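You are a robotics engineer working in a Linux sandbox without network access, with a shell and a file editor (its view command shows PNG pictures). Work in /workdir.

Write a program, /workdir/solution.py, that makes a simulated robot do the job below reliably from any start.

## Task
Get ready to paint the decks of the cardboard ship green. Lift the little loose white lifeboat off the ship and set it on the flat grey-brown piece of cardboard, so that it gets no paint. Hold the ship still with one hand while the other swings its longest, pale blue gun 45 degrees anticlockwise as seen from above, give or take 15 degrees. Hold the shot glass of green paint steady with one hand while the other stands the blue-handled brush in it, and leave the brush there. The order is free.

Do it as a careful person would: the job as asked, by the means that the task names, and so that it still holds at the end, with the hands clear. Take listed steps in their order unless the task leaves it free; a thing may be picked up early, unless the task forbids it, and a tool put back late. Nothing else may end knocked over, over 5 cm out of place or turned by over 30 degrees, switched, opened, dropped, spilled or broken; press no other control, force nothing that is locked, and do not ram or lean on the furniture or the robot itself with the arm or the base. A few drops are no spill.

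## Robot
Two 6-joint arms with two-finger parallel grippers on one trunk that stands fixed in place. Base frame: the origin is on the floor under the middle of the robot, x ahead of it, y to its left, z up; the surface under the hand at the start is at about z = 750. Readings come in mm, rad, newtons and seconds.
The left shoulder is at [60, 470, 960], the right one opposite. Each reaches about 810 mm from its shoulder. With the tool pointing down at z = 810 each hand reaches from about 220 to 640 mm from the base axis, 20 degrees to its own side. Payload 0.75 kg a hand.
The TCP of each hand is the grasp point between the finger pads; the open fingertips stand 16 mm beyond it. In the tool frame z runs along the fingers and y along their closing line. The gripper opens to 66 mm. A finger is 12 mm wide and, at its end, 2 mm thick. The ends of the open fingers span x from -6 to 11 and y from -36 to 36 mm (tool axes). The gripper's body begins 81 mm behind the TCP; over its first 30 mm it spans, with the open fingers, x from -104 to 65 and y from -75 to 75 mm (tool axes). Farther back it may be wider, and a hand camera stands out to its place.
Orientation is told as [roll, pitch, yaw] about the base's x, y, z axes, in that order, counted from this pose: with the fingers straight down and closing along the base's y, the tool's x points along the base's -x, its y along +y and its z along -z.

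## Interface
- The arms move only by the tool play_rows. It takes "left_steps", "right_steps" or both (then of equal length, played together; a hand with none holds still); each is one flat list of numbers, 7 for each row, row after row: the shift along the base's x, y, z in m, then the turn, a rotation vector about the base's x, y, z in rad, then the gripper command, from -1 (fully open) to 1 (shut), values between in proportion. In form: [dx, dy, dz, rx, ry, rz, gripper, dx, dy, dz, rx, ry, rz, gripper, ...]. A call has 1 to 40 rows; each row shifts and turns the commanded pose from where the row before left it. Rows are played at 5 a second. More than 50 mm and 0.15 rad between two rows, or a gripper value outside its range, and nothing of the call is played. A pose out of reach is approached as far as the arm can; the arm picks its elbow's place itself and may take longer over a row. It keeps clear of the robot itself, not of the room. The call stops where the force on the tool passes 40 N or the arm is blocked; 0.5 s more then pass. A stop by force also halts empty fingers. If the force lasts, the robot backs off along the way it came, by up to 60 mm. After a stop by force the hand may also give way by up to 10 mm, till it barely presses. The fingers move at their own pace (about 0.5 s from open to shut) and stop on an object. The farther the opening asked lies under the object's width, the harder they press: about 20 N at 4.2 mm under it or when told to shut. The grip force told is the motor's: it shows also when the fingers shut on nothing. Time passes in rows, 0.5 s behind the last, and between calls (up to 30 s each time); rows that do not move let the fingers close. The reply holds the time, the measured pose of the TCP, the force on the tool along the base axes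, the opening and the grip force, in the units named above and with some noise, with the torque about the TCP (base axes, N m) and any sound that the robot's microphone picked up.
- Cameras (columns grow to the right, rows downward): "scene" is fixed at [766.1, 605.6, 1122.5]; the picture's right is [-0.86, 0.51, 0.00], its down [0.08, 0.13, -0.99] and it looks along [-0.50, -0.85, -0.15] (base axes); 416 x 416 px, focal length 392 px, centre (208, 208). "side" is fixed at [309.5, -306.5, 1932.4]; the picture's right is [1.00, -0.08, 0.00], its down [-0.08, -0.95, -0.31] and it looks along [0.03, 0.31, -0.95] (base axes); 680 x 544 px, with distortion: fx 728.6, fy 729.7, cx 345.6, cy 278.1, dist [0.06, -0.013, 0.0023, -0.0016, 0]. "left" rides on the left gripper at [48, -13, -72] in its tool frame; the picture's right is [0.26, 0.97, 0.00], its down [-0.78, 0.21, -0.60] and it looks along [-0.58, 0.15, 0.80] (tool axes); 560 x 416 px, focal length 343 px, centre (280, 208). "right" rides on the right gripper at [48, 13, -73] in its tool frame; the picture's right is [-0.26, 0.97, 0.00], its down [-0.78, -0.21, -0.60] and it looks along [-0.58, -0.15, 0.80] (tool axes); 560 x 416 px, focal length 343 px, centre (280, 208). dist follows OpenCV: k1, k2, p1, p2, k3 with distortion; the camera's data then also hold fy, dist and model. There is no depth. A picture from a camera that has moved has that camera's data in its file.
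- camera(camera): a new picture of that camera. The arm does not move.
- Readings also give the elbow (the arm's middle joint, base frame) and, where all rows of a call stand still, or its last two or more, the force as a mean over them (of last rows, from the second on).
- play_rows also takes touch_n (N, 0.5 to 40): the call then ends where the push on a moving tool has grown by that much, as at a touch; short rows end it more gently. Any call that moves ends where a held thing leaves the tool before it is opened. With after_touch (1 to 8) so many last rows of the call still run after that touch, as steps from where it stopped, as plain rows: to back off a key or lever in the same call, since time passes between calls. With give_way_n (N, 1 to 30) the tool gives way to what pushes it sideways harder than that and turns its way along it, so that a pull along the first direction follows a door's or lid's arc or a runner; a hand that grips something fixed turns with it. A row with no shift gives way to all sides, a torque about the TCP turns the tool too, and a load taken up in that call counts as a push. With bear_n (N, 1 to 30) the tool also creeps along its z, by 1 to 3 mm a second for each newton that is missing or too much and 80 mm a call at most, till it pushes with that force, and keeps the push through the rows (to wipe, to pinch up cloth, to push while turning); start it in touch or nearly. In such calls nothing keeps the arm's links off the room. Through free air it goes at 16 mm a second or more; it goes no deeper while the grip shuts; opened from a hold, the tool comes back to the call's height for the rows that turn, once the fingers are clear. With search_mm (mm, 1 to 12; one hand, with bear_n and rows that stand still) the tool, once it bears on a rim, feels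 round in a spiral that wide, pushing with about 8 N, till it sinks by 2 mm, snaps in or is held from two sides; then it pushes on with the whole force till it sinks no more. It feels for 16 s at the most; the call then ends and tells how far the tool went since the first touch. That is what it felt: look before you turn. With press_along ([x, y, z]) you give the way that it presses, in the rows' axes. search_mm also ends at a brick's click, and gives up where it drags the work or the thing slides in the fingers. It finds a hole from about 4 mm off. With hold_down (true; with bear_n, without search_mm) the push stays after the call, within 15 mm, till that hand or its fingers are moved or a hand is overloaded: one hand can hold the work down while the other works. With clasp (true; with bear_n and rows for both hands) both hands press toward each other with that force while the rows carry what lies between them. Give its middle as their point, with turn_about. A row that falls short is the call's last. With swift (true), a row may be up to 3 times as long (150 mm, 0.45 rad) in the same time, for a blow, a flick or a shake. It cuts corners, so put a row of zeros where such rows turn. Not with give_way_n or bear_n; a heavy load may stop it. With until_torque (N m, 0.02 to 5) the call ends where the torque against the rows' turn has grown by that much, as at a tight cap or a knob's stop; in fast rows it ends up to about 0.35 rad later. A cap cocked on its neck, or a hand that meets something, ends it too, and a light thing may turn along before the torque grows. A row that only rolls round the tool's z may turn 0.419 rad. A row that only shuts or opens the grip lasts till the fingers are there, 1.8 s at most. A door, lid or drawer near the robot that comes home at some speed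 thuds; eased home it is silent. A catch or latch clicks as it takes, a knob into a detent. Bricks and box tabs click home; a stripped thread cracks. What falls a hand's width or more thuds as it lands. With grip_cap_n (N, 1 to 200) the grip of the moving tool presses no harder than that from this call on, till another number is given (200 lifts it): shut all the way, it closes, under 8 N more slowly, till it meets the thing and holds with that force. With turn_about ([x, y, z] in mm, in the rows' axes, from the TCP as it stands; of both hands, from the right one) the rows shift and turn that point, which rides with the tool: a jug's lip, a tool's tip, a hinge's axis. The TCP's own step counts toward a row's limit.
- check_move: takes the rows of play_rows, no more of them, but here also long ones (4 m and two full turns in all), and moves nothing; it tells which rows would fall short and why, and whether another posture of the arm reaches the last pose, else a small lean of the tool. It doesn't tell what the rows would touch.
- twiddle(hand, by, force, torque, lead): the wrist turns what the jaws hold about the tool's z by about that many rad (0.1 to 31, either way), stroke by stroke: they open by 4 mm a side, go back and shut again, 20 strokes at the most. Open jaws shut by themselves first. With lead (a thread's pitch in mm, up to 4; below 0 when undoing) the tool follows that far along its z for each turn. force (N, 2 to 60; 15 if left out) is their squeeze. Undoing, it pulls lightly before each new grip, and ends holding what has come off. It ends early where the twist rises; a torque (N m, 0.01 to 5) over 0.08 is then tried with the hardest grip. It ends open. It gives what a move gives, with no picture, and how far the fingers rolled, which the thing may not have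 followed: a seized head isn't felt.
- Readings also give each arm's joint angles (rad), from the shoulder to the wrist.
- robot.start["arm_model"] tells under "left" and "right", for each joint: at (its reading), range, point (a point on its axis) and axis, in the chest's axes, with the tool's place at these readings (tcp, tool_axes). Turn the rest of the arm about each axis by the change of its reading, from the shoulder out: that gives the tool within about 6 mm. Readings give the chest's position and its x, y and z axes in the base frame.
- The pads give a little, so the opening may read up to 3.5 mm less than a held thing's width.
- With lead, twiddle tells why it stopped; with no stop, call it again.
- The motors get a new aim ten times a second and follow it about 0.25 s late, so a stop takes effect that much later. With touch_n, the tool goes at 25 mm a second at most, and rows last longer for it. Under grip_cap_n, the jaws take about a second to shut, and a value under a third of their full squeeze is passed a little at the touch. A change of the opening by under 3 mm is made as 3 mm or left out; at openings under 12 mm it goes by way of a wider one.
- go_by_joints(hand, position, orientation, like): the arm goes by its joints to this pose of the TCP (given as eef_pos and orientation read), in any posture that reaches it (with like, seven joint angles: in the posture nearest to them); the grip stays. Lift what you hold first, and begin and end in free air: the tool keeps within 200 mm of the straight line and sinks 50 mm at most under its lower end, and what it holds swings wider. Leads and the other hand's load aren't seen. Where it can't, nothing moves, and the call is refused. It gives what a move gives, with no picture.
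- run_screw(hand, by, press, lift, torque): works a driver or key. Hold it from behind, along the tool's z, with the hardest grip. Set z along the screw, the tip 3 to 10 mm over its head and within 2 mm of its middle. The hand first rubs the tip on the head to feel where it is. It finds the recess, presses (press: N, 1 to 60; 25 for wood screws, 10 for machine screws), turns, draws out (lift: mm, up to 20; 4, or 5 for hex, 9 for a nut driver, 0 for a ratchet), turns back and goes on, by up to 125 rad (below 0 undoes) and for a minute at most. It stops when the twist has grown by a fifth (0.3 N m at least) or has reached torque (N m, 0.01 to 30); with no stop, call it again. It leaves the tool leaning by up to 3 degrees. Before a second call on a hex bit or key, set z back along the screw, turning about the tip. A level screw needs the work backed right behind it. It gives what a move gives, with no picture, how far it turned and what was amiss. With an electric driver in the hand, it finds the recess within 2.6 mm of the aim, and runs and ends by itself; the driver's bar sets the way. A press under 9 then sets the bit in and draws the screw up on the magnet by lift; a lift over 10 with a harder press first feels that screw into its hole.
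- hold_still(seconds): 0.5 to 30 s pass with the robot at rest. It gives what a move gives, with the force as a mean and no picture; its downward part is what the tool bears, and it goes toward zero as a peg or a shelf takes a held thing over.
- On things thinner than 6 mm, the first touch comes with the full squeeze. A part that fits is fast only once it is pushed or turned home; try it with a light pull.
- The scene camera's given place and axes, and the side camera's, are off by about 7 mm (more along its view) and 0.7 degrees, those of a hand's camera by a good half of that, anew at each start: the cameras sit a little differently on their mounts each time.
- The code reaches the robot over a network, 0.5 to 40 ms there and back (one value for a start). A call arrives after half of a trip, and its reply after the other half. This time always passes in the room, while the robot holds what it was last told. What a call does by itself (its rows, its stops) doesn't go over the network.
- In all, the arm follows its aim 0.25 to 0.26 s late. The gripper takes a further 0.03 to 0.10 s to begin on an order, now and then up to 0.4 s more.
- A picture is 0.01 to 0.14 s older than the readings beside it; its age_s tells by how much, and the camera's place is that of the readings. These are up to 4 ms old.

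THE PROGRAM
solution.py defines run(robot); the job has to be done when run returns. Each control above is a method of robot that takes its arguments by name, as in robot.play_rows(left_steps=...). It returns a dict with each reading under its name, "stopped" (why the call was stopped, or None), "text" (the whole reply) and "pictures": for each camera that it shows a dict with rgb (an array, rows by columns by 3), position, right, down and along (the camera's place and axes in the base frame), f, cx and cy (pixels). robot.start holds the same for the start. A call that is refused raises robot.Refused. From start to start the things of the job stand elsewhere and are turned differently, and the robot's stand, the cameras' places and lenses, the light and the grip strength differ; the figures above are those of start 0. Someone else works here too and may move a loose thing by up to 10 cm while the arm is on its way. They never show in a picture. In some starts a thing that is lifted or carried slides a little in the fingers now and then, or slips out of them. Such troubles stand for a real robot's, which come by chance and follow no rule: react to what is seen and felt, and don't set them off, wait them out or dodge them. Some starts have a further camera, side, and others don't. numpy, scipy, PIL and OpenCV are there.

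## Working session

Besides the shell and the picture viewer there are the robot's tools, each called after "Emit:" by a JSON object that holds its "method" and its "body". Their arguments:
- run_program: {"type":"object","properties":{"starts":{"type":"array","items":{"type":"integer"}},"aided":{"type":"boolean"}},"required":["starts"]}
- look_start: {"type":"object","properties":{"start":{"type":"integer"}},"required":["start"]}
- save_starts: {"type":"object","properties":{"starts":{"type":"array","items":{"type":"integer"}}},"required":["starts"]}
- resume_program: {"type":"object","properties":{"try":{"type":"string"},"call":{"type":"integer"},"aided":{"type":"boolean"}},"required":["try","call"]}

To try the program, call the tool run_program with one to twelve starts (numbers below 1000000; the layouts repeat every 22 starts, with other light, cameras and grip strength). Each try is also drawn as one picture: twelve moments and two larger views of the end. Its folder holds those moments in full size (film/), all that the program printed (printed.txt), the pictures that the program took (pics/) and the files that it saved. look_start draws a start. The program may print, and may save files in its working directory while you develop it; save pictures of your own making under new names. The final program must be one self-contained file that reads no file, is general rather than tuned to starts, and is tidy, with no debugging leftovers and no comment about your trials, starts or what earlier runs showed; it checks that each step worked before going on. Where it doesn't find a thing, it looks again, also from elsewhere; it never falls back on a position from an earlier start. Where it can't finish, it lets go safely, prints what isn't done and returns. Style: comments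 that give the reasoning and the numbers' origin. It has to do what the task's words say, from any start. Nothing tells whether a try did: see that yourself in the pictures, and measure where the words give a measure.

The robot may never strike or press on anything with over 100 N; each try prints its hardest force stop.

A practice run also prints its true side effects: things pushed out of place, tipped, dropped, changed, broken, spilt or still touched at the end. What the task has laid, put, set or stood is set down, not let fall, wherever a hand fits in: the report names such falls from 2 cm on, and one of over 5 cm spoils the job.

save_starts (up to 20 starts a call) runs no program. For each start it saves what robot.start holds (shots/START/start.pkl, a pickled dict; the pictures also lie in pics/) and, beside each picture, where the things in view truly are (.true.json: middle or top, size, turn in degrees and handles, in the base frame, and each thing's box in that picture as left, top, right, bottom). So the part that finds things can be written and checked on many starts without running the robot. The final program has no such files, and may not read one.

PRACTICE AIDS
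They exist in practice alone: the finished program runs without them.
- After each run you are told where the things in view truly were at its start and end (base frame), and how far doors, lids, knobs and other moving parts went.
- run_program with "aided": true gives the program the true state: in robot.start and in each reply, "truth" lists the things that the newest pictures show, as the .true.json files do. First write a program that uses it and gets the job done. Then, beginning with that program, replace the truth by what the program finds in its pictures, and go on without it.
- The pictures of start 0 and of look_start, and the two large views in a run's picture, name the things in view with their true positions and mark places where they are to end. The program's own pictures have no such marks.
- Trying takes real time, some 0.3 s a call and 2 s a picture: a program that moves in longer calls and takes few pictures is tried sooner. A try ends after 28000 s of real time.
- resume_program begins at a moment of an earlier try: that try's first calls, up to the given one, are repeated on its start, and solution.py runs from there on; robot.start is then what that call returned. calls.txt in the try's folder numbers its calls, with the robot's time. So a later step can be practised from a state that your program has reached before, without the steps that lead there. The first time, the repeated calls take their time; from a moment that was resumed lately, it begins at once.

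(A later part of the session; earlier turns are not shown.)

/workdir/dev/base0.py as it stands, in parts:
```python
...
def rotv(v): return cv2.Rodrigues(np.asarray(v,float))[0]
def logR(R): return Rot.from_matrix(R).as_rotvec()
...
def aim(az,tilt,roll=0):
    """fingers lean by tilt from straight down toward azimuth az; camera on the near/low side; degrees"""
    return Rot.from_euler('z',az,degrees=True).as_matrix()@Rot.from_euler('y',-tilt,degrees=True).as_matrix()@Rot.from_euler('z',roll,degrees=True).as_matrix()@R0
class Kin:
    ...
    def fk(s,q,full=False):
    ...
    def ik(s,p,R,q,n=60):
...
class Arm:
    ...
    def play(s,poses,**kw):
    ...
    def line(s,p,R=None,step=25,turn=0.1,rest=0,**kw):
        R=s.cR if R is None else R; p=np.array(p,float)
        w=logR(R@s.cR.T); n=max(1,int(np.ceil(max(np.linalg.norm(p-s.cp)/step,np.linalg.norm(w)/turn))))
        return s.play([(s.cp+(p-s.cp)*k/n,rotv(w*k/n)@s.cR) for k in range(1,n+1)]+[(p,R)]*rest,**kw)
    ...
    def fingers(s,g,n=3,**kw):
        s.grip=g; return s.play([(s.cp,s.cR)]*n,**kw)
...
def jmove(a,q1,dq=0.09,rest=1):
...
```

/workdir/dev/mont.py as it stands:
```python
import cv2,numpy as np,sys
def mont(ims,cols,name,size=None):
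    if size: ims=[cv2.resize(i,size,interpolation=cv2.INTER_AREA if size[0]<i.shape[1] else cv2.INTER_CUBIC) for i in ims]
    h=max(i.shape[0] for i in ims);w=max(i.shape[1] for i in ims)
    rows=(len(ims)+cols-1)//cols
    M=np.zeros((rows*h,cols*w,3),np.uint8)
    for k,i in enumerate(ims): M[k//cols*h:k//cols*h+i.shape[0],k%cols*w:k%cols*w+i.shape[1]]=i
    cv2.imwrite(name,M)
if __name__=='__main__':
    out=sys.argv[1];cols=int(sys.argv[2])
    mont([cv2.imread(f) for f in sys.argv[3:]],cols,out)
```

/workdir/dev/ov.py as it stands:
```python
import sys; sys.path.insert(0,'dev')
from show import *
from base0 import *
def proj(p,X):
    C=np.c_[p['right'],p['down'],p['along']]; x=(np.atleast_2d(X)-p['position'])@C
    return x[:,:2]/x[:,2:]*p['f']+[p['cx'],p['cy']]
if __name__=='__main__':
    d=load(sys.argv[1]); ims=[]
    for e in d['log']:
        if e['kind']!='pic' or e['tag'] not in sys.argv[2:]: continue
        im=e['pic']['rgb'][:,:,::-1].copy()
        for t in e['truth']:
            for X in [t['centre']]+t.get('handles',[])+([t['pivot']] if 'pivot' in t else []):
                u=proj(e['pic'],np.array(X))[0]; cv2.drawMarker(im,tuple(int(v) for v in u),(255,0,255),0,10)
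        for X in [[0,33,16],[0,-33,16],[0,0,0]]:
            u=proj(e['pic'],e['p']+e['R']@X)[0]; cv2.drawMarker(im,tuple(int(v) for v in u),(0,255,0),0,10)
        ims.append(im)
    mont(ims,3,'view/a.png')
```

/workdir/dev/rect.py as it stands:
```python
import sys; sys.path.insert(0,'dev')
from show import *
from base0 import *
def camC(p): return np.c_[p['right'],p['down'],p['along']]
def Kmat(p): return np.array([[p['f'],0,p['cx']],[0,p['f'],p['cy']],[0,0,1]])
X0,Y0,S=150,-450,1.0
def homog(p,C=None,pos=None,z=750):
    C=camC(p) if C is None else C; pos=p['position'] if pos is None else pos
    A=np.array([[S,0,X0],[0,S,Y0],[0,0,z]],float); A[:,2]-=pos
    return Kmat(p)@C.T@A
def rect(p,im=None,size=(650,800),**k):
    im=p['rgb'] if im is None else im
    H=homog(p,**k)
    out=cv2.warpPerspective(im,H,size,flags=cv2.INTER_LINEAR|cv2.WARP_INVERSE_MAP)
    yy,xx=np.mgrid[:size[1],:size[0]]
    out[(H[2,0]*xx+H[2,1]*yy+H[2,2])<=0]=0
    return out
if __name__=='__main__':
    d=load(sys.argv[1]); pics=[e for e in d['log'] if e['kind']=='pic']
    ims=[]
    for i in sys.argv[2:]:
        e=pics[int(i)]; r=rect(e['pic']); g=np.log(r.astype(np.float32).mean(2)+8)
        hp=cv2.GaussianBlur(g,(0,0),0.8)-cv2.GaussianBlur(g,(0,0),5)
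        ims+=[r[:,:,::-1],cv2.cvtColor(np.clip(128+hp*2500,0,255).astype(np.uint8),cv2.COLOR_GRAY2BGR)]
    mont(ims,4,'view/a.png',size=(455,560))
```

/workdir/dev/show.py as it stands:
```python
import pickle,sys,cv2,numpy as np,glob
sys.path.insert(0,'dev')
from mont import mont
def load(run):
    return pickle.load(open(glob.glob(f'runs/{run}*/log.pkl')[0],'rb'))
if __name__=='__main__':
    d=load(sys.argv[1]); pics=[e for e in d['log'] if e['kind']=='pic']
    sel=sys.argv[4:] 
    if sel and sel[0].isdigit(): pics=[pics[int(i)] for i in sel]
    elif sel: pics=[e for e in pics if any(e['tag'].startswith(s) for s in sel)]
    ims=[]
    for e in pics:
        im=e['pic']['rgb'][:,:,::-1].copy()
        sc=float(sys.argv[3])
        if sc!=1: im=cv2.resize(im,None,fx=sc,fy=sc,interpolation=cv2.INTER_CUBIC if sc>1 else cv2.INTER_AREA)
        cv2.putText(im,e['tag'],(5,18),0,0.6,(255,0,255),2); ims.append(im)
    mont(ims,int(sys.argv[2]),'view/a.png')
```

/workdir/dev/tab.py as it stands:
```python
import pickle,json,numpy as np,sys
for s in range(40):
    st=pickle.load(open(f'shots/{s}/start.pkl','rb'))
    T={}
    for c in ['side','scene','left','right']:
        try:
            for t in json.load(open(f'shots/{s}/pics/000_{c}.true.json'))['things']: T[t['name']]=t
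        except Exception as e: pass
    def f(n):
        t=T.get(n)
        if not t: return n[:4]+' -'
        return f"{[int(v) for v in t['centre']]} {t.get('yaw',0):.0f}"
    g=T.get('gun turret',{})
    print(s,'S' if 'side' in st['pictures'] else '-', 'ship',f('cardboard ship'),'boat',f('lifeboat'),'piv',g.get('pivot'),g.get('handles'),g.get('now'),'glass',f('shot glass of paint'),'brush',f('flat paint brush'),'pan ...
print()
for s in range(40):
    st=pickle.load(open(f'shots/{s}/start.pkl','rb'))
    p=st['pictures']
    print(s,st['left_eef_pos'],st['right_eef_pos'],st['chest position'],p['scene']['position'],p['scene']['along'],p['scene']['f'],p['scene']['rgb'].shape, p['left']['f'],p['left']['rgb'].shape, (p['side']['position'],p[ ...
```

View /workdir/view/a.png

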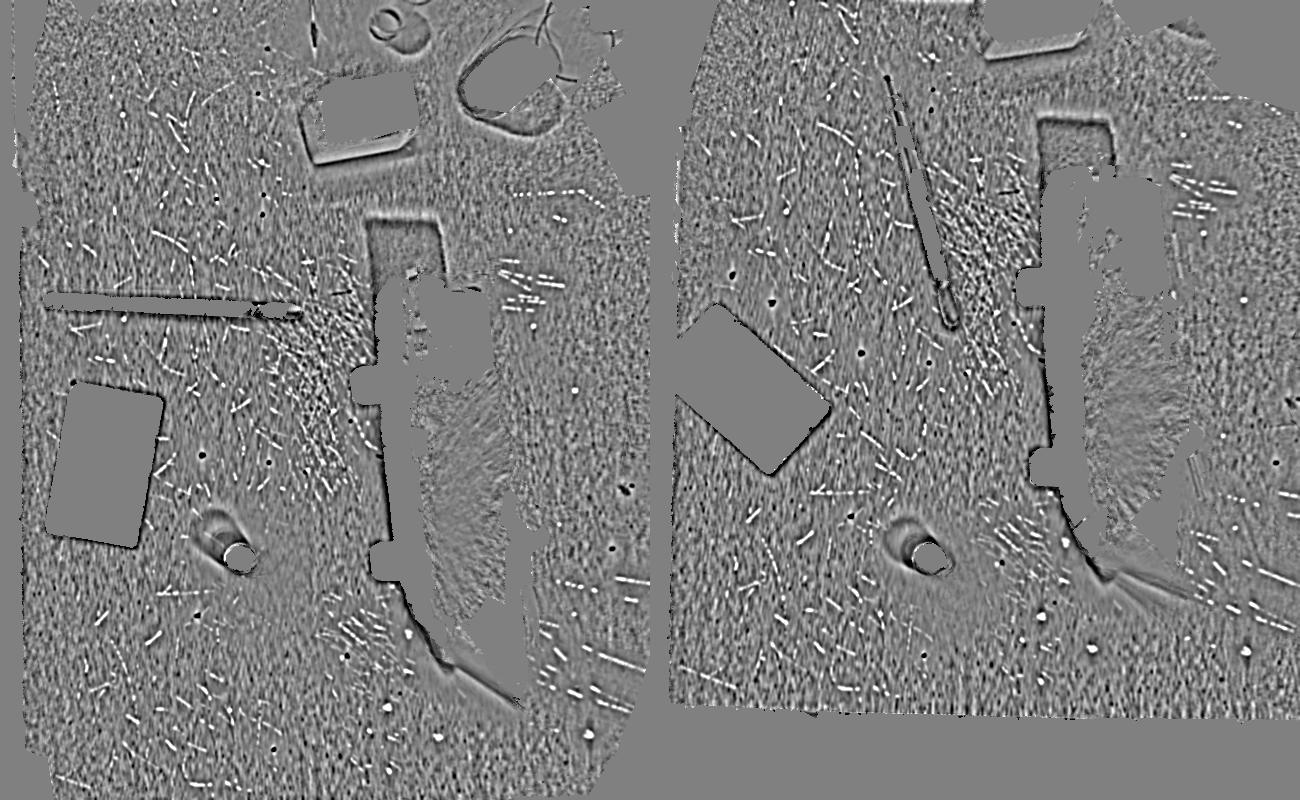

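```bash
cd /workdir; cat > dev/err.py <<'E'
import sys; sys.path.insert(0,'dev')
from rect import *
from scipy.optimize import least_squares
np.set_printoptions(precision=2,suppress=True,linewidth=200)
def data(name):
    d=load(name); B=pickle.load(open(f'dev/ba_{name}.pkl','rb'))
    K={h:Kin(d['start'],h) for h in ['left','right']}
    out=[];k=0;last={}
    for e in d['log']:
        if e['kind']=='move': last[e['h']]=e
        else:
            h=e['h'];m=last[h]; qc=K[h].ik(m['cp'],m['cR'],e['q'])
            pp=e['pic']
            out.append(dict(h=h,q=e['q'],qc=qc,C=B['C'][k],P=B['P'][k],tag=e['tag'],p=e['p'],R=e['R'],F=m['F'],T=m['T'],ct=e['R'].T@(pp['position']-e['p']),cR=e['R'].T@camC(pp),cnt=B['cnt'][k]));k+=1
    return out,K
if __name__=='__main__':
  for name in sys.argv[1:]:
    D,K=data(name)
    for h in ['right','left']:
        E=[e for e in D if e['h']==h]
        ct=np.mean([e['ct'] for e in E],0);cR=Rot.from_matrix([e['cR'] for e in E]).mean().as_matrix()
        print(name,h,ct)
        rows=[]
        for e in E:
            R=e['C']@cR.T;p=e['P']-R@ct
            q=K[h].ik(p,R,e['q'])
            rows.append(np.r_[p-e['p'],np.degrees(logR(R@e['R'].T)),np.degrees(q-e['q']),np.degrees(e['qc']-e['q'])])
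        rows=np.array(rows)
        for e,r in list(zip(E,rows))[:20 if name.endswith('2') else 0]: print(e['tag'].ljust(5),e['q'],r[:3].round(1),r[3:6].round(1),'dq',r[6:12],'c-q',r[12:])
        print('mean',rows.mean(0));print('sd  ',rows.std(0))
E
python3 dev/err.py 005_start2 005_start3
```

```text
005_start2 right [ 48.15  13.51 -73.57]
r0    [0.84 0.41 1.27 0.01 1.54 0.01] [-7.1  4.1  3.9] [1.9 0.3 0.2] dq [ 0.3  -1.45  1.5   1.53 -1.33 -0.08] c-q [ 0.25  0.58  0.19 -1.04 -0.46  0.19]
r1    [ 1.07  0.67  1.16 -0.04  1.15 -0.34] [-6.3  2.1  4.7] [1.8 0.4 0. ] dq [ 0.22 -1.6   2.07  1.41 -1.89 -0.1 ] c-q [ 0.29  0.48 -0.75 -1.51 -0.69  0.41]
r2    [ 0.74  0.42  1.32  0.32  1.19 -1.2 ] [-4.  -0.7  5.4] [ 2.3 -0.2 -0.2] dq [-0.31 -1.98  2.64  1.94 -2.16 -1.17] c-q [ 0.3  -2.47  1.35 -0.85 -2.06  0.17]
r3    [ 0.84  0.58  0.95  0.26  1.49 -1.52] [-3.5 -0.5  5.7] [2.4 0.3 0.2] dq [-0.41 -2.17  3.13  1.97 -2.31 -1.26] c-q [ 0.67 -1.34  2.62 -0.86 -3.42 -0.18]
r4    [ 0.81  0.51  1.05  0.01  1.81 -0.88] [-6.3  2.1  3.5] [2.5 0.6 0.3] dq [-0.13 -1.91  2.22  1.95 -1.77 -0.52] c-q [ 0.32 -2.36  1.29 -1.3  -1.39  0.56]
r5    [ 0.92  0.61  0.92 -0.19  1.47  0.13] [-7.4  2.7  3. ] [1.5 0.3 0.6] dq [ 0.36 -1.71  2.32  1.16 -1.62  0.07] c-q [ 0.37  0.13  0.09 -1.03 -0.83  0.86]
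r6s   [ 0.92  0.61  0.98 -0.19  1.41  0.13] [-7.5  2.5  3.3] [1.5 0.4 0.6] dq [ 0.34 -1.63  2.25  1.14 -1.65  0.12] c-q [ 0.37  0.19 -0.16 -1.11 -0.29  1.07]
r6s   [ 0.92  0.61  0.93 -0.19  1.46  0.13] [-7.4  2.3  3.4] [1.6 0.4 0.6] dq [ 0.31 -1.76  2.37  1.25 -1.63  0.09] c-q [ 0.37  0.13 -0.6  -1.03  0.14  0.86]
r6s   [ 0.93  0.65  0.85 -0.19  1.49  0.13] [-7.4  2.5  3.1] [1.5 0.4 0.5] dq [ 0.34 -1.96  2.76  1.2  -1.95  0.18] c-q [ 0.58  0.47 -0.93 -1.1   0.41  1.  ]
r6s   [ 0.93  0.64  0.93 -0.19  1.46  0.13] [-7.2  2.6  3. ] [1.5 0.4 0.5] dq [ 0.28 -1.7   2.38  1.24 -1.73  0.08] c-q [ 0.09 -1.59 -0.31 -1.03 -0.15  0.58]
r6    [0.94 0.51 1.29 0.01 1.38 0.27] [-7.2  4.6  4.2] [1.7 0.4 0.1] dq [ 0.48 -1.18  1.25  1.43 -1.28 -0.02] c-q [ 0.57 -1.41 -0.02 -0.61 -0.28  0.74]
r7    [ 0.88  0.84  0.81  0.03  1.41 -0.25] [-5.9  1.9  4.5] [2.1 0.2 0.2] dq [ 0.04 -2.41  3.79  1.49 -2.86 -0.42] c-q [ 0.07  0.95 -1.49 -1.01 -0.18 -0.03]
r8    [0.93 0.34 1.32 0.07 1.57 0.22] [-7.1  4.8  4.4] [2.  0.3 0.2] dq [ 0.38 -1.17  0.99  1.5  -1.17  0.01] c-q [ 0.51 -1.52  0.35 -0.83  0.1   0.5 ]
r9    [0.63 0.61 1.2  0.24 1.56 0.67] [-4.4  5.   4.4] [ 2.  -0.2 -0.1] dq [ 0.08 -1.28  1.46  1.54 -1.4  -0.44] c-q [ 0.01  1.18 -1.26 -0.24  0.1   0.23]
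r10   [ 0.91  0.36  1.67  0.11  0.74 -0.01] [-5.8  1.6  5. ] [ 1.6 -0.2 -0.5] dq [ 0.46 -1.43  1.68  0.72 -1.68  0.54] c-q [ 0.54 -1.14 -0.4  -1.74 -0.37  1.25]
r11   [ 0.44  0.09  1.73  0.39  1.1  -1.67] [-4.4 -1.1  4.4] [ 2.1 -0.8 -0.5] dq [-0.59 -1.84  2.15  2.08 -1.52 -1.38] c-q [ 0.32 -1.78  1.52 -0.21 -2.77 -0.29]
r12s  [ 0.44  0.09  1.76  0.4   1.07 -1.69] [-4.7 -1.1  4.4] [ 2.  -0.8 -0.4] dq [-0.48 -1.94  2.26  2.09 -1.56 -1.36] c-q [ 0.55 -1.03  1.89 -0.1  -3.55 -0.02]
r12s  [ 0.44  0.09  1.73  0.39  1.11 -1.67] [-4.8 -1.1  4.6] [ 2.  -0.8 -0.4] dq [-0.56 -1.94  2.26  2.08 -1.54 -1.35] c-q [ 0.55 -1.78  1.47 -0.44 -3.17  0.23]
r12s  [ 0.46  0.09  1.71  0.38  1.11 -1.64] [-4.8 -0.9  4.6] [ 2.1 -0.8 -0.4] dq [-0.49 -1.93  2.2   2.   -1.54 -1.24] c-q [ 0.72 -0.8   1.49 -0.44 -3.52  0.23]
r12s  [ 0.44  0.09  1.72  0.38  1.11 -1.67] [-5.  -1.4  4.1] [ 2.2 -0.8 -0.4] dq [-0.59 -2.02  2.5   2.23 -1.71 -1.5 ] c-q [ 0.26 -1.78  2.27 -0.04 -3.17 -0.29]
mean [-6.59  2.88  3.98  1.85  0.18  0.11  0.26 -1.51  1.72  1.42 -1.43 -0.14  0.32 -0.37  0.03 -0.87 -0.75  0.46]
sd   [1.24 1.96 0.74 0.33 0.37 0.29 0.37 0.43 0.81 0.43 0.54 0.61 0.31 1.1  1.11 0.58 1.22 0.49]
005_start2 left [ 48.89 -12.87 -72.8 ]
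l0    [ 0.98  0.51  1.18 -0.37  1.25  0.99] [ 8.4  7.2 -3. ] [0.9 0.7 2.5] dq [-1.09  1.21 -1.68  0.06  1.92  0.69] c-q [ 0.32  0.37 -0.92 -0.37  0.06  0.45]
l1    [ 1.02  0.17  1.55 -0.02  0.92  0.67] [ 8.   4.3 -5.7] [1.4 1.8 1.6] dq [-1.23  1.41 -1.5   0.58  2.21  0.36] c-q [ 0.21 -1.69 -0.28  0.02  0.51 -0.2 ]
l2    [0.85 0.31 1.32 0.03 1.54 0.48] [ 6.7  5.9 -4.3] [2.  1.1 1.9] dq [-0.94  1.64 -1.53 -0.49  2.12  1.03] c-q [ 0.05  1.02 -1.   -0.16  0.25 -0.18]
l3    [ 1.12  0.39  1.58 -0.1   0.97  0.52] [ 8.2  4.5 -4.8] [1.7 0.8 2. ] dq [-0.96  1.43 -1.51 -0.14  2.06  0.86] c-q [ 0.38  1.21 -0.6  -0.74 -0.03  0.44]
l4    [ 1.05  0.63  1.02 -0.06  1.64 -1.23] [-0.5  1.5 -4.9] [ 2.  -0.2  1.9] dq [ 0.33  1.35 -1.31 -0.81  1.67  2.28] c-q [ 0.32 -0.19  0.24 -0.82 -1.47  0.21]
l5    [ 0.76  0.46  1.51 -0.25  0.87  0.09] [ 7.9  2.1 -4.1] [1.1 1.1 2.2] dq [-0.53  2.1  -2.95 -0.11  2.73  1.09] c-q [ 0.29 -1.63 -0.23 -1.72  0.07  1.71]
l6s   [ 0.76  0.46  1.53 -0.26  0.84  0.11] [ 8.1  2.3 -3.8] [1.  1.1 2.2] dq [-0.55  2.05 -2.96 -0.05  2.64  1.1 ] c-q [ 0.29 -0.53 -0.17 -1.79 -0.14  1.81]
l6s   [ 0.76  0.46  1.53 -0.26  0.87  0.1 ] [ 7.8  2.2 -4. ] [1.1 1.  2.2] dq [-0.55  2.12 -2.94 -0.05  2.59  1.11] c-q [ 0.29 -1.41 -1.15 -1.49  0.13  1.43]
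l6s   [ 0.74  0.43  1.56 -0.25  0.86  0.08] [ 8.   2.1 -4.1] [1.  1.1 2.2] dq [-0.59  2.13 -2.97 -0.11  2.57  1.09] c-q [ 0.11 -1.51 -0.34 -1.51 -0.13  1.34]
l6s   [ 0.76  0.43  1.53 -0.26  0.87  0.1 ] [ 8.2  2.2 -3.8] [1.  1.1 2.2] dq [-0.62  2.08 -2.91 -0.03  2.6   1.04] c-q [ 0.41 -0.03 -1.44 -1.61  0.53  1.49]
l6    [ 0.88  0.32  1.32 -0.01  1.54  0.96] [ 6.1  8.5 -4. ] [1.8 1.  2.1] dq [-1.11  1.03 -0.66 -0.38  1.7   0.91] c-q [ 0.13 -1.55 -1.05  0.32  0.7   0.19]
l7    [ 0.73  0.1   1.75  0.49  1.05 -0.34] [ 3.9 -1.  -4.9] [1.7 2.2 0.6] dq [-0.26  2.19 -2.31 -0.65  2.49  1.98] c-q [ 0.37 -1.11 -0.16 -0.67 -0.77  0.29]
l8    [ 0.74  0.35  1.58  0.06  1.36 -0.02] [ 5.9  3.5 -4.6] [2.3 1.  1.7] dq [-0.48  2.01 -2.12 -0.77  2.11  1.57] c-q [ 0.56  1.24 -1.41 -0.8   0.05  0.56]
l9    [ 0.86  0.26  1.63  0.13  0.83 -0.42] [ 4.6 -1.3 -4.3] [1.4 1.8 1.5] dq [-0.24  2.02 -2.65 -0.51  2.66  1.9 ] c-q [ 0.7  -2.02  0.7  -1.7  -1.18  1.32]
l10   [0.67 0.45 1.49 0.05 0.97 0.49] [ 6.3  4.5 -5.2] [1.2 1.9 1.7] dq [-0.8   1.98 -2.65 -0.11  2.71  1.12] c-q [-0.24  0.69 -1.5  -0.18  0.69  0.26]
l11   [ 0.75  0.38  1.55  0.24  1.05 -0.61] [ 3.4 -1.1 -4.9] [1.8 1.7 1.4] dq [-0.05  2.15 -2.8  -0.65  2.6   2.18] c-q [ 0.78 -1.6  -0.25 -0.66 -0.64  0.4 ]
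l12s  [ 0.75  0.38  1.57  0.24  1.01 -0.62] [ 3.5 -1.2 -4.8] [1.7 1.7 1.4] dq [ 0.05  2.1  -2.64 -0.75  2.61  2.26] c-q [ 0.78 -0.62  0.   -0.65 -0.95  0.37]
l12s  [ 0.75  0.38  1.56  0.24  1.04 -0.61] [ 3.2 -1.4 -4.7] [1.8 1.7 1.4] dq [-0.02  2.2  -2.73 -0.72  2.67  2.29] c-q [ 0.55 -1.48 -0.82 -0.88 -0.42  0.69]
l12s  [ 0.74  0.36  1.58  0.25  1.04 -0.64] [ 3.3 -1.5 -4.7] [1.8 1.7 1.3] dq [-0.03  2.14 -2.7  -0.76  2.66  2.35] c-q [ 0.21 -1.88  0.38 -0.81 -0.96  0.68]
l12s  [ 0.75  0.36  1.56  0.24  1.05 -0.62] [ 3.4 -1.3 -5. ] [1.8 1.7 1.4] dq [ 0.02  2.1  -2.68 -0.76  2.53  2.21] c-q [ 0.67 -0.4  -0.65 -1.06 -0.76  0.92]
mean [ 5.46  3.16 -4.46  1.65  0.96  1.86 -0.55  1.75 -2.06 -0.42  2.22  1.45  0.27 -0.36 -0.66 -0.66 -0.16  0.41]
sd   [2.85 3.4  0.83 0.44 0.59 0.35 0.57 0.51 0.89 0.33 0.53 0.67 0.28 1.08 0.71 0.55 0.65 0.51]
005_start3 right [ 48.56  12.51 -73.33]
mean [-1.55  1.98  3.77  0.76 -2.64  2.79  0.77 -1.38  1.66 -1.3  -2.53 -1.82  0.17 -0.24 -0.54 -0.77 -0.27  0.62]
sd   [5.12 3.78 1.08 0.36 0.33 0.46 0.6  0.46 0.83 0.39 0.52 0.63 0.25 0.91 0.83 0.53 0.78 0.5 ]
005_start3 left [ 48.19 -13.12 -72.58]
mean [ 5.03  4.33 -3.67  5.09 -2.69 -2.61  1.17  1.82 -2.28 -5.37  2.71 -0.69  0.26 -0.51 -0.15 -0.5  -0.45  0.28]
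sd   [4.59 3.51 3.66 0.39 0.72 0.86 0.34 0.96 1.74 0.26 0.94 0.65 0.33 1.17 1.28 0.85 1.36 0.61]
```

```bash
cd /workdir; cat > dev/fit.py <<'E'
import sys; sys.path.insert(0,'dev')
from err import *
def torque(K,q):
    p,R,Jm,P=K.fk(q,True); A=Jm[3:].T
    ms=[(0.8,(P[1]+P[2])/2,1),(0.35,(P[2]+P[3])/2,2),(0.4,(P[3]+P[4])/2,3),(0.8,P[4]+0.45*(p-P[4])+R@[-10,0,0],5)]
    t=np.zeros(6)
    for m,c,j in ms:
        for i in range(j+1): t[i]+=A[i]@np.cross((c-P[i])/1000,[0,0,-9.81*m])
    return t
def fit(name,use,verbose=True):
    D,K=data(name)
    H=['right','left']
    for e in D: e['tq']=torque(K[e['h']],e['q'])
    nom={h:(np.mean([e['ct'] for e in D if e['h']==h],0),Rot.from_matrix([e['cR'] for e in D if e['h']==h]).mean().as_matrix()) for h in H}
    G=dict(off=(6,0.05),cam=(6,None),base=(6,None),sag=(6,0.02),bl=(6,0.01),gain=(6,0.02),flex=(6,.5),tool=(3,0.05))
    idx={};n=4
    sig=[30,30,0.1,0.05]
    for h in H:
        for g in use:
            idx[h,g]=slice(n,n+G[g][0]);n+=G[g][0]
            sig+= [4]*3+[0.007]*3 if g=='cam' else [5]*3+[0.02]*3 if g=='base' else [G[g][1]]*G[g][0]
    sig=np.array(sig)
    def model(x,e):
        h=e['h'];g=lambda k:x[idx[h,k]] if k in use else np.zeros(G[k][0])
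        q=e['q']+g('off')+g('sag')*e['tq']+g('bl')*np.tanh((e['qc']-e['q'])/0.005)+g('gain')*(e['q']-[0.8,0.4,1.3,0,1.2,0])+g('flex')*(e['qc']-e['q'])
        p,R=K[h].fk(q); R=R@rotv(g('tool'))
        c=g('cam');P=p+R@(nom[h][0]+c[:3]);C=R@rotv(c[3:])@nom[h][1]
        b=g('base');Rb=rotv(b[3:]);o=K[h].pt[1];P=Rb@(P-o)+o+b[:3];C=Rb@C
        Rg=rotv([0,0,x[2]]);o=np.array([400,0,750])
        return Rg@(P-o)*(1+x[3])+o+[x[0],x[1],0],Rg@C
    def res(x):
        r=[]
        for e in D:
            P,C=model(x,e); r.append(np.r_[(P-e['P'])/0.5,cv2.Rodrigues(C@e['C'].T)[0].ravel()/0.002])
        return np.r_[np.ravel(r),x/sig]
    s=least_squares(res,np.zeros(n),x_scale=sig,max_nfev=8)
    r=s.fun[:6*len(D)].reshape(-1,6)
    print(name,use,'rms mm',r[:,:3].std(0)*0.5,'deg',np.degrees(r[:,3:].std(0)*0.002),'gauge',s.x[:2],np.degrees(s.x[2]).round(2),s.x[3].round(4))
    if verbose:
        for (h,g),sl in idx.items():
            v=s.x[sl].copy()
            if g in('cam','base'): v[3:]=np.degrees(v[3:])
            elif g not in ('gain','flex'): v=np.degrees(v)
            print('   ',h,g,v)
    return s
if __name__=='__main__':
    for name in sys.argv[1:]:
        fit(name,['off','cam'])
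        fit(name,['off','cam','tool'])
        fit(name,['off','cam','tool','sag'])
        fit(name,['off','cam','tool','sag','bl','gain','base','flex'])
E
export OMP_NUM_THREADS=1; python3 dev/fit.py 005_start2 >/tmp/f2 & python3 dev/fit.py 005_start3 > /tmp/f3; wait; cat /tmp/f2 /tmp/f3
```

```text
005_start2 ['off', 'cam'] rms mm [0.28 0.32 0.41] deg [0.06 0.06 0.06] gauge [-1.14 -2.73] -0.86 -0.0005
    right off [-0.05 -0.21  0.16  1.67 -0.92 -1.29]
    right cam [ 1.83  2.05 -2.67  0.23 -0.34 -0.04]
    left off [-0.42  0.16 -0.2  -0.42  1.84  2.39]
    left cam [-5.71  2.01  4.22 -0.13  0.28 -0.05]
005_start2 ['off', 'cam', 'tool'] rms mm [0.28 0.32 0.41] deg [0.06 0.06 0.06] gauge [-1.13 -2.73] -0.86 -0.0005
    right off [-0.05 -0.21  0.16  1.67 -0.92 -0.65]
    right cam [ 1.4   1.74 -3.02 -0.01 -0.01 -0.02]
    right tool [ 0.24 -0.33 -0.65]
    left off [-0.42  0.16 -0.2  -0.42  1.84  1.21]
    left cam [-5.34  2.17  4.43 -0.02 -0.02 -0.03]
    left tool [-0.11  0.31 -1.2 ]
005_start2 ['off', 'cam', 'tool', 'sag'] rms mm [0.29 0.32 0.37] deg [0.06 0.06 0.05] gauge [-1.26 -2.82] -0.86 -0.0008
    right off [-0.05 -0.08  0.76  1.68 -0.9  -0.66]
    right cam [ 1.37  1.71 -3.2  -0.01 -0.02 -0.02]
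    right tool [ 0.25 -0.35 -0.66]
    right sag [ 0.   -0.01 -0.18  0.19  0.09 -0.5 ]
    left off [-0.44  0.11 -0.02 -0.42  1.85  1.2 ]
    left cam [-5.36  2.17  4.41 -0.02 -0.02 -0.03]
    left tool [-0.11  0.3  -1.2 ]
    left sag [ 0.    0.01 -0.05  0.09 -0.03  0.17]
005_start2 ['off', 'cam', 'tool', 'sag', 'bl', 'gain', 'base', 'flex'] rms mm [0.27 0.25 0.28] deg [0.05 0.05 0.04] gauge [-1.17 -2.19] -0.89 0.0009
    right off [-0.04 -0.14  0.44  1.51 -0.7  -0.65]
    right cam [ 1.49  1.61 -4.05 -0.01 -0.02 -0.02]
    right tool [ 0.27 -0.32 -0.65]
    right sag [ 0.   -0.07 -0.11  0.15 -0.03 -0.32]
    right bl [ 0.   -0.02 -0.02 -0.01 -0.01  0.03]
    right gain [ 0.  0. -0.  0. -0. -0.]
    right base [-0.14  0.21 -2.72 -0.13  0.4  -0.01]
    right flex [ 0.07  0.02  0.01  0.04  0.   -0.02]
    left off [-0.35  0.62 -0.58 -0.39  1.89  1.23]
    left cam [-5.38  1.98  4.04 -0.02 -0.03 -0.03]
    left tool [-0.07  0.29 -1.23]
    left sag [ 0.   -0.07  0.08 -0.06 -0.16  0.03]
    left bl [ 0.01 -0.01 -0.01 -0.    0.03  0.01]
    left gain [-0.    0.01  0.   -0.   -0.   -0.  ]
    left base [ 0.11 -0.27 -0.46  0.09  0.03  0.06]
    left flex [ 0.05 -0.    0.02  0.06  0.02  0.02]
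005_start3 ['off', 'cam'] rms mm [0.53 0.42 0.61] deg [0.1  0.1  0.09] gauge [ 4.06 -5.19] 0.43 0.018
    right off [ 1.58  0.53 -0.34 -1.39 -2.67 -0.56]
    right cam [ 6.24 -0.08 -1.2   0.27  0.23  0.  ]
    left off [ 0.86  0.37 -0.06 -5.26  1.92 -1.25]
    left cam [-0.78 -4.29  5.84 -0.18 -0.03  0.06]
005_start3 ['off', 'cam', 'tool'] rms mm [0.53 0.42 0.61] deg [0.1  0.1  0.09] gauge [ 4.06 -5.19] 0.43 0.018
    right off [ 1.58  0.53 -0.34 -1.39 -2.67 -0.28]
    right cam [ 6.43 -0.41 -1.11  0.01  0.08  0.01]
    right tool [ 0.26  0.15 -0.28]
    left off [ 0.86  0.37 -0.06 -5.26  1.92 -0.63]
    left cam [-0.86 -4.03  5.71  0.06  0.04  0.05]
    left tool [-0.24 -0.07  0.63]
005_start3 ['off', 'cam', 'tool', 'sag'] rms mm [0.53 0.41 0.57] deg [0.09 0.1  0.09] gauge [ 3.76 -5.07] 0.43 0.0181
    right off [ 1.55  0.64  0.13 -1.39 -2.7  -0.3 ]
    right cam [ 6.58 -0.42 -1.3   0.01  0.08  0.01]
    right tool [ 0.25  0.18 -0.3 ]
    right sag [ 0.   -0.01 -0.14 -0.27  0.    0.77]
    left off [ 0.85  0.71 -0.16 -5.27  1.91 -0.64]
    left cam [-0.86 -4.    5.57  0.06  0.03  0.05]
    left tool [-0.23 -0.06  0.64]
    left sag [ 0.   -0.03  0.   -0.09  0.15 -0.4 ]
005_start3 ['off', 'cam', 'tool', 'sag', 'bl', 'gain', 'base', 'flex'] rms mm [0.28 0.26 0.32] deg [0.06 0.05 0.06] gauge [ 4.13 -4.35] 0.56 0.0164
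    right off [ 1.13  0.43  0.7  -1.02 -2.73 -0.36]
    right cam [ 6.74 -0.29 -0.8   0.01  0.08  0.01]
    right tool [ 0.13  0.12 -0.37]
    right sag [ 0.   -0.02 -0.19  0.21  0.43 -0.01]
    right bl [-0.06 -0.01 -0.01  0.05  0.01  0.03]
    right gain [ 0.  0.  0.  0.  0. -0.]
    right base [-0.06  1.21  0.24 -0.23 -0.37  0.18]
    right flex [ 0.13  0.01  0.01 -0.03  0.03 -0.03]
    left off [ 0.6  -0.31 -0.18 -4.91  1.85 -0.79]
    left cam [-0.77 -4.31  6.4   0.07  0.04  0.05]
    left tool [-0.13 -0.09  0.79]
    left sag [-0.    0.03  0.07  0.21  0.33 -0.51]
    left bl [-0.01 -0.02 -0.   -0.    0.01  0.05]
    left gain [ 0.  0.  0.  0.  0. -0.]
    left base [ 0.17 -1.34  0.86  0.51 -0.12 -0.1 ]
    left flex [ 0.05  0.   -0.01  0.01  0.01 -0.07]
```

```bash
cd /workdir
python3 - <<'E'
import sys; sys.path.insert(0,'dev')
from ov import *
ims=[]
cams={('005_start2','right'):[1.83,2.05,-2.67,0.23,-0.34,-0.04],('005_start2','left'):[-5.71,2.01,4.22,-0.13,0.28,-0.05],('005_start3','right'):[6.24,-0.08,-1.2,0.27,0.23,0],('005_start3','left'):[-0.78,-4.29,5.84,-0.18,-0.03,0.06]}
for (n,h),c in cams.items():
    d=load(n); E=[e for e in d['log'] if e['kind']=='pic' and e['h']==h]
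    im=np.percentile([e['pic']['rgb'] for e in E],80,axis=0).astype(np.uint8)[:,:,::-1].copy()
    im=cv2.resize(im,None,fx=1.5,fy=1.5)
    ct=np.mean([e['R'].T@(e['pic']['position']-e['p']) for e in E],0)+c[:3]
    cR=rotv(np.radians(c[3:]))@np.mean([e['R'].T@np.c_[e['pic']['right'],e['pic']['down'],e['pic']['along']] for e in E],0)
    for X in [[x,y,16] for x in(-6,0,6,11) for y in (-33,33)]+[[0,0,0]]:
        v=(X-ct)@cR;u=(v[:2]/v[2]*343.3+[280,208])*1.5; cv2.drawMarker(im,tuple(int(v) for v in u),(255,0,255),0,8)
    ims.append(im[100:450,150:750])
mont(ims,2,'view/a.png')
E
```

```text
(no output)
```

View /workdir/view/a.png

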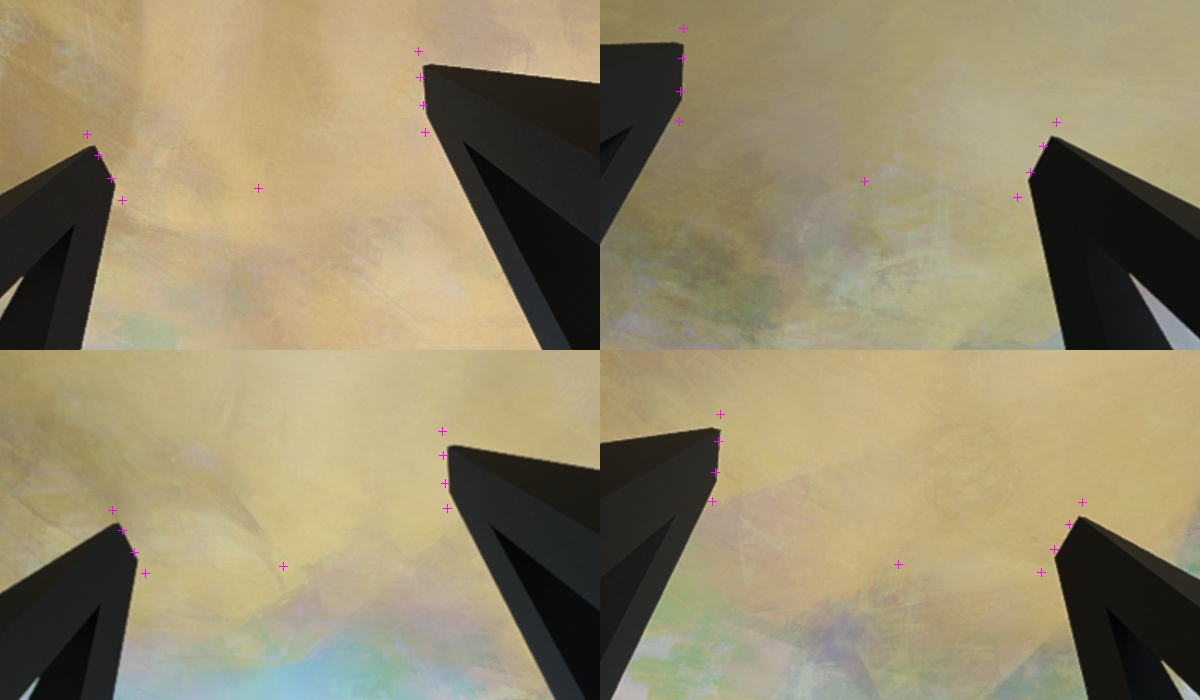

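```bash
cd /workdir; cat > dev/e3.py <<'E'
def run(robot):
    log=[]
    L=Arm(robot,'left',log);Rr=Arm(robot,'right',log)
    try:
        for a,o,sg in [(Rr,L,1),(L,Rr,-1)]:
            jmove(o,o.kin.ik(np.array([330,sg*480,1080.]),aim(0,0),o.q))
            for p,R in [([400,-sg*130,900],aim(sg*60,20)),([560,-sg*200,1020],aim(sg*70,35))]:
                a.line(np.r_[a.cp[:2],1050])
                q=a.kin.ik(np.array(p,float),R,a.q)
                jmove(a,q)
                a.log.append(dict(kind='mark',h=a.h,q=q))
                for s in [1,2,3,3.3,3.6,3.3,3,2.6,2.2,1.8,1.4,1,0.5,0,-1,-2,-3,-2,-1,0]:
                    a.play([a.kin.fk(q+np.radians(s)*np.array([1,1,-1,1,1,1]))])
                r=robot.hold_still(seconds=3); print(np.degrees(np.array(r[a.h+'_joint angles'])[J]-a.q))
            a.line(np.r_[a.cp[:2],1060])
        jmove(L,L.kin.ik(np.array([330,480,1080.]),aim(0,0),L.q))
        for g in [-0.5,0,0.3,0.5,0.6,0.7,0.8,0.9,1,0.5,-1]:
            r=L.fingers(g); print(g,L.gap,r['left_grasp_force'])
        r=L.line(L.cp+[600,0,0]); print(r['text'][:900],[k for k in r if k!='truth'])
        r=L.line(L.cp+[-20,0,0]); print(L.p)
    finally:
        pickle.dump(dict(log=log,start=robot.start),open('log.pkl','wb'))
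E
cat dev/base0.py dev/e3.py > solution.py; sed -i 's/L.cp+\[600,0,0\]/L.cp+[400,-100,0]/' solution.py
```

```text
(no output)
```

Emit:
{"method": "run_program", "body": {"starts": [1,3]}}

```text
start 1: the program ran to its end; ended at 121 s after 110 calls; force stops 0; side effects: none; picture: runs/006_start1/film.png
truly, at the start (base frame, mm): lifeboat middle [570.0, -168.0, 806.0], turned -90.0 degrees; cardboard test panel middle [295.0, -187.0, 751.0], turned -91.0 degrees; cardboard ship middle [585.0, -16.0, 843.0], turned -96.0 degrees; gun turret middle [593.0, 71.0, 849.0], turned to 0.0 degrees (shut 0.0, open 70.0); shot glass of paint middle [409.0, 24.0, 775.0], turned -75.0 degrees; flat paint brush middle [429.0, -181.0, 754.0], turned 87.0 degrees; red flag middle [584.0, -38.0, 938.0], turned -96.0 degrees; sponge middle [505.0, -375.0, 766.0]
truly, at the end (base frame, mm): lifeboat middle [570.0, -168.0, 806.0], turned -90.0 degrees; cardboard test panel middle [295.0, -187.0, 751.0], turned -91.0 degrees; cardboard ship middle [585.0, -16.0, 843.0], turned -96.0 degrees; gun turret middle [593.0, 71.0, 849.0], turned to 0.0 degrees (shut 0.0, open 70.0); shot glass of paint middle [409.0, 24.0, 775.0], turned -75.0 degrees; flat paint brush middle [429.0, -181.0, 754.0], turned 87.0 degrees; lamp arm middle [684.0, 368.0, 1353.0], turned to 0.0 degrees (shut 0.0, open 35.0); round paint brush middle [465.0, -546.0, 753.0], turned 88.0 degrees; red paint pot cap middle [560.0, -565.0, 798.0], turned -90.0 degrees; empty shot glass middle [540.0, -475.0, 775.0], turned -90.0 degrees; sponge middle [505.0, -375.0, 766.0]; red paint pot middle [560.0, -565.0, 775.0], turned -90.0 degrees; rinse jar middle [640.0, -410.0,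 792.0], turned -90.0 degrees; grey paint pot cap middle [670.0, -550.0, 798.0], turned -90.0 degrees
truly, parts that move: gun turret turns from 0 (shut) to 70 (open) degrees: 0 at the start, 0 to 0 on the way, 0 at the end; lamp arm turns from 0 (shut) to 35 (open) degrees: 0 at the start, 0 to 0 on the way, 0 at the end
[ 0.          0.11459156 -0.22918312  0.          0.05729578  0.        ]
[ 0.          0.11459156 -0.11459156  0.17188734  0.          0.        ]
[ 0.11459156  0.17188734 -0.2864789   0.          0.11459156  0.11459156]
[ 0.11459156  0.11459156 -0.2864789   0.          0.          0.11459156]
-0.5 50.0 0.1
0 33.0 0.0
0.3 23.0 0.2
0.5 17.0 0.0
0.6 13.0 0.1
0.7 10.0 0.2
0.8 5.8 0.0
0.9 3.4 0.0
1 0.0 25.8
0.5 16.0 0.2
-1 65.8 0.0
time: 120.1
left_eef_pos: [570.3, 421.1, 1081.5]
left_orientation: [-0.019, 0.007, 0.0]
left_contact_force: [-9.2, 2.3, -1.4]
left_ft_torque: [-0.14, -0.35, -0.08]
left_finger_gap: 65.8
left_grasp_force: 0.0
left_joint angles: [0.087, 0.794, 0.0, 0.241, 0.023, 2.112, 0.099]
left_elbow: [315.1, 447.9, 1128.2]
left hand out of reach, approached as far as the arm can: row 11 (row 11: the arm is stretched; short by 19.0 mm and 0.0 rad)
right_eef_pos: [330.3, -480.6, 1080.7]
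right_orientation: [0.014, 0.005, 0.004]
right_contact_force: [2.3, -0.2, 0.6]
right_ft_torque: [0.01, 0.01, 0.04]
right_finger_gap: 66.0
right_grasp_force: 0.0
right_joint angles: [-0.051, -0.286, 0.0, 1.805, 0.014, 1.63, -0.052]
right_elbow: [32.1, -469.0, 1264.9]
left joints allow a turn about the tool's z of: [3.142, -2.967]
chest position: [-0.1, 0.0, 960.1]
chest axes: [[1.0, 0.0, 0.0], [0.0, 1.0, 0.0], [0.0, 0.0, 1 ['stopped', 'text', 'time', 'left_eef_pos', 'left_orientation', 'left_contact_force', 'left_ft_torque', 'left_finger_gap', 'left_grasp_force', 'left_joint angles', 'left_elbow', 'left hand out of reach, approached as far as the arm can', 'right_eef_pos', 'right_orientation', 'right_contact_force', 'right_ft_torque', 'right_finger_gap', 'right_grasp_force', 'right_joint angles', 'right_elbow', "left joints allow a turn about the tool's z of", 'chest position', 'chest axes', 'pictures']
[ 556.4  421.  1069.1]

start 3: the program ran to its end; ended at 121 s after 110 calls; force stops 0; side effects: none; picture: runs/006_start3/film.png
truly, at the start (base frame, mm): lifeboat middle [570.0, -218.0, 806.0], turned -90.0 degrees; cardboard test panel middle [239.0, -58.0, 751.0], turned -139.0 degrees; cardboard ship middle [585.0, -66.0, 843.0], turned -96.0 degrees; gun turret middle [593.0, 21.0, 849.0], turned to 0.0 degrees (shut 0.0, open 70.0); shot glass of paint middle [425.0, 103.0, 775.0], turned 3.0 degrees; flat paint brush middle [408.0, -245.0, 754.0], turned 73.0 degrees; red flag middle [584.0, -88.0, 938.0], turned -96.0 degrees
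truly, at the end (base frame, mm): lifeboat middle [570.0, -218.0, 806.0], turned -90.0 degrees; cardboard test panel middle [239.0, -58.0, 751.0], turned -139.0 degrees; cardboard ship middle [585.0, -66.0, 843.0], turned -96.0 degrees; gun turret middle [593.0, 21.0, 849.0], turned to 0.0 degrees (shut 0.0, open 70.0); shot glass of paint middle [425.0, 103.0, 775.0], turned 3.0 degrees; flat paint brush middle [408.0, -245.0, 754.0], turned 73.0 degrees; lamp arm middle [684.0, 318.0, 1353.0], turned to 0.0 degrees (shut 0.0, open 35.0); sponge middle [505.0, -425.0, 766.0]; round paint brush middle [465.0, -596.0, 753.0], turned 88.0 degrees; empty shot glass middle [540.0, -525.0, 775.0], turned -90.0 degrees; red paint pot cap middle [560.0, -615.0, 798.0], turned -90.0 degrees; red paint pot middle [560.0, -615.0, 775.0], turned -90.0 degrees; rinse jar middle [640.0, -460.0, 792.0], turned -90.0 degrees
truly, parts that move: gun turret turns from 0 (shut) to 70 (open) degrees: 0 at the start, 0 to 0 on the way, 0 at the end; lamp arm turns from 0 (shut) to 35 (open) degrees: 0 at the start, 0 to 0 on the way, 0 at the end
[ 0.11459156  0.11459156 -0.22918312  0.05729578  0.11459156  0.        ]
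[ 0.          0.         -0.22918312  0.11459156  0.11459156  0.        ]
[ 0.05729578  0.11459156 -0.22918312  0.05729578  0.          0.        ]
[ 0.05729578  0.05729578 -0.2864789   0.17188734  0.22918312  0.        ]
-0.5 50.0 0.0
0 33.0 0.0
0.3 23.0 0.0
0.5 15.9 0.1
0.6 13.0 0.1
0.7 10.0 0.0
0.8 6.0 0.0
0.9 3.9 0.0
1 0.0 25.7
0.5 15.9 0.1
-1 65.9 0.1
time: 119.9
left_eef_pos: [571.0, 422.9, 1083.5]
left_orientation: [-0.019, -0.005, -0.002]
left_contact_force: [-14.6, 1.8, -5.6]
left_ft_torque: [0.05, -0.23, -0.02]
left_finger_gap: 65.9
left_grasp_force: 0.1
left_joint angles: [0.084, 0.771, 0.0, 0.278, 0.023, 2.087, 0.093]
left_elbow: [311.1, 449.0, 1134.0]
left hand out of reach, approached as far as the arm can: row 11 (row 11: the arm is stretched; short by 18.0 mm and 0.0 rad)
right_eef_pos: [330.0, -481.1, 1081.8]
right_orientation: [0.016, 0.005, 0.0]
right_contact_force: [1.2, 0.1, 0.4]
right_ft_torque: [0.04, -0.05, 0.03]
right_finger_gap: 66.0
right_grasp_force: 0.0
right_joint angles: [-0.052, -0.288, 0.0, 1.803, 0.016, 1.634, -0.052]
right_elbow: [32.1, -469.0, 1265.0]
left joints allow a turn about the tool's z of: [3.142, -2.967]
chest position: [-0.1, -0.0, 960.1]
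chest axes: [[1.0, 0.0, 0.0], [0.0, 1.0, 0.0], [0.0, 0. ['stopped', 'text', 'time', 'left_eef_pos', 'left_orientation', 'left_contact_force', 'left_ft_torque', 'left_finger_gap', 'left_grasp_force', 'left_joint angles', 'left_elbow', 'left hand out of reach, approached as far as the arm can', 'right_eef_pos', 'right_orientation', 'right_contact_force', 'right_ft_torque', 'right_finger_gap', 'right_grasp_force', 'right_joint angles', 'right_elbow', "left joints allow a turn about the tool's z of", 'chest position', 'chest axes', 'pictures']
[ 555.7  421.6 1062.8]
```

```bash
cd /workdir; python3 - <<'E'
import sys; sys.path.insert(0,'dev')
from show import *
from base0 import *
np.set_printoptions(precision=2,suppress=True,linewidth=200)
for n in ['006_start1','006_start3']:
    d=load(n); K={h:Kin(d['start'],h) for h in ['left','right']}
    L=d['log']
    first=True
    for i,e in enumerate(L):
        if e['kind']=='mark':
            M=L[i+1:i+21]; k=K[e['h']]
            c=np.array([k.ik(m['cp'],m['cR'],m['q']) for m in M]); q=np.array([m['q'] for m in M])
            sg=np.array([1,1,-1,1,1,1]); E=np.degrees(c-q)*sg
            if first and n.endswith('1'):
                for a,b,m in zip(np.degrees(c-e['q'])*sg,np.degrees(q-e['q'])*sg,M): print(a[0].round(1),b,m['F'])
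            first=False
            up=E[2:5].mean(0);dn=E[14:17].mean(0)
            print(n,e['h'],e['q'],'half',(up-dn)/2,'mid',(up+dn)/2*sg)
E
```

```text
1.0 [ 0.42  0.24  0.19  2.06  1.11 -0.26] [-8.3 -9.2 -0.1]
2.0 [1.22 1.27 0.82 3.44 2.02 0.14] [-12.6 -12.6  -0.5]
3.0 [2.37 2.25 1.68 3.84 2.94 1.69] [-11.7 -12.1  -1.5]
3.3 [2.65 2.65 2.31 4.64 3.51 1.92] [-12.7 -12.   -1.6]
3.6 [2.94 2.76 2.42 4.64 3.63 2.32] [-12.4 -12.2  -0.9]
3.3 [2.94 2.88 2.48 4.75 3.74 2.03] [-6.1 -6.4  1.4]
3.0 [2.77 2.88 2.48 4.24 3.63 1.92] [-0.5 -0.6  2.8]
2.6 [2.02 2.88 2.48 4.35 3.51 0.94] [2.7 3.  2.5]
2.2 [1.85 2.88 2.31 3.78 2.94 0.83] [8.1 9.5 1.9]
1.8 [1.45 2.76 1.91 3.15 2.71 0.6 ] [10.1 10.1  1. ]
1.4 [ 1.05  2.76  1.39  3.03  2.19 -0.09] [11.5 11.5 -1.5]
1.0 [ 0.53  2.48  0.87  2.86  1.62 -0.66] [13.6 13.2 -1.1]
0.5 [ 0.25  1.96  0.59  1.89  1.33 -0.78] [13.5 13.  -2.4]
-0.0 [-0.33  1.56  0.07  1.66  0.93 -1.46] [12.5 12.9 -2.3]
-1.0 [-1.24  0.36 -1.13  0.74 -0.38 -2.27] [13.1 12.  -2.3]
-2.0 [-2.33 -0.56 -1.82 -0.46 -0.9  -3.58] [13.5 11.7 -2.5]
-3.0 [-3.48 -1.53 -2.68 -1.15 -1.76 -4.56] [13.2 11.4 -1.9]
-2.0 [-2.85 -1.53 -2.79 -0.23 -1.87 -4.5 ] [ 0.1  0.  -4.9]
-1.0 [-1.87 -1.53 -1.82  0.57 -0.5  -3.01] [-11.8 -10.4  -1.9]
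-0.0 [-0.67 -0.56 -0.73  1.14  0.53 -1.81] [-11.5 -11.   -1.1]
006_start1 right [ 0.74  0.31  1.74  0.15  0.76 -0.4 ] half [ 0.15  1.08  0.64  0.32  0.46 -0.07] mid [ 0.5  -0.34 -0.52 -1.39 -0.52  1.4 ]
006_start1 right [ 0.34  0.47  1.16  0.51  1.15 -1.01] half [0.09 1.24 0.62 0.34 0.44 0.06] mid [ 0.5  -1.39  0.39 -0.87 -1.31  0.42]
006_start1 left [ 0.74  0.32  1.74  0.15  0.76 -0.4 ] half [0.13 1.18 0.73 0.4  0.44 0.06] mid [ 0.59 -0.06 -0.39 -1.71 -1.04  1.54]
006_start1 left [ 0.34  0.47  1.16  0.51  1.15 -1.01] half [0.1  1.26 0.65 0.25 0.42 0.06] mid [ 0.61 -1.53  1.22 -0.91 -2.35  0.05]
006_start3 right [ 0.74  0.32  1.74  0.15  0.76 -0.4 ] half [ 0.21  1.06  0.61  0.3   0.26 -0.  ] mid [ 0.56 -0.07 -0.77 -1.62 -0.56  1.71]
006_start3 right [ 0.34  0.47  1.16  0.51  1.15 -1.01] half [0.15 1.26 0.85 0.21 0.55 0.09] mid [ 0.57 -1.29  0.49 -0.89 -1.68  0.5 ]
006_start3 left [ 0.74  0.32  1.74  0.15  0.76 -0.4 ] half [ 0.1   1.25  0.67  0.26  0.44 -0.05] mid [ 0.54 -0.29 -0.23 -1.79 -1.11  1.61]
006_start3 left [ 0.34  0.47  1.16  0.51  1.15 -1.01] half [0.15 1.41 0.93 0.05 0.57 0.29] mid [ 0.56 -1.38  0.61 -1.1  -1.82  0.38]
```

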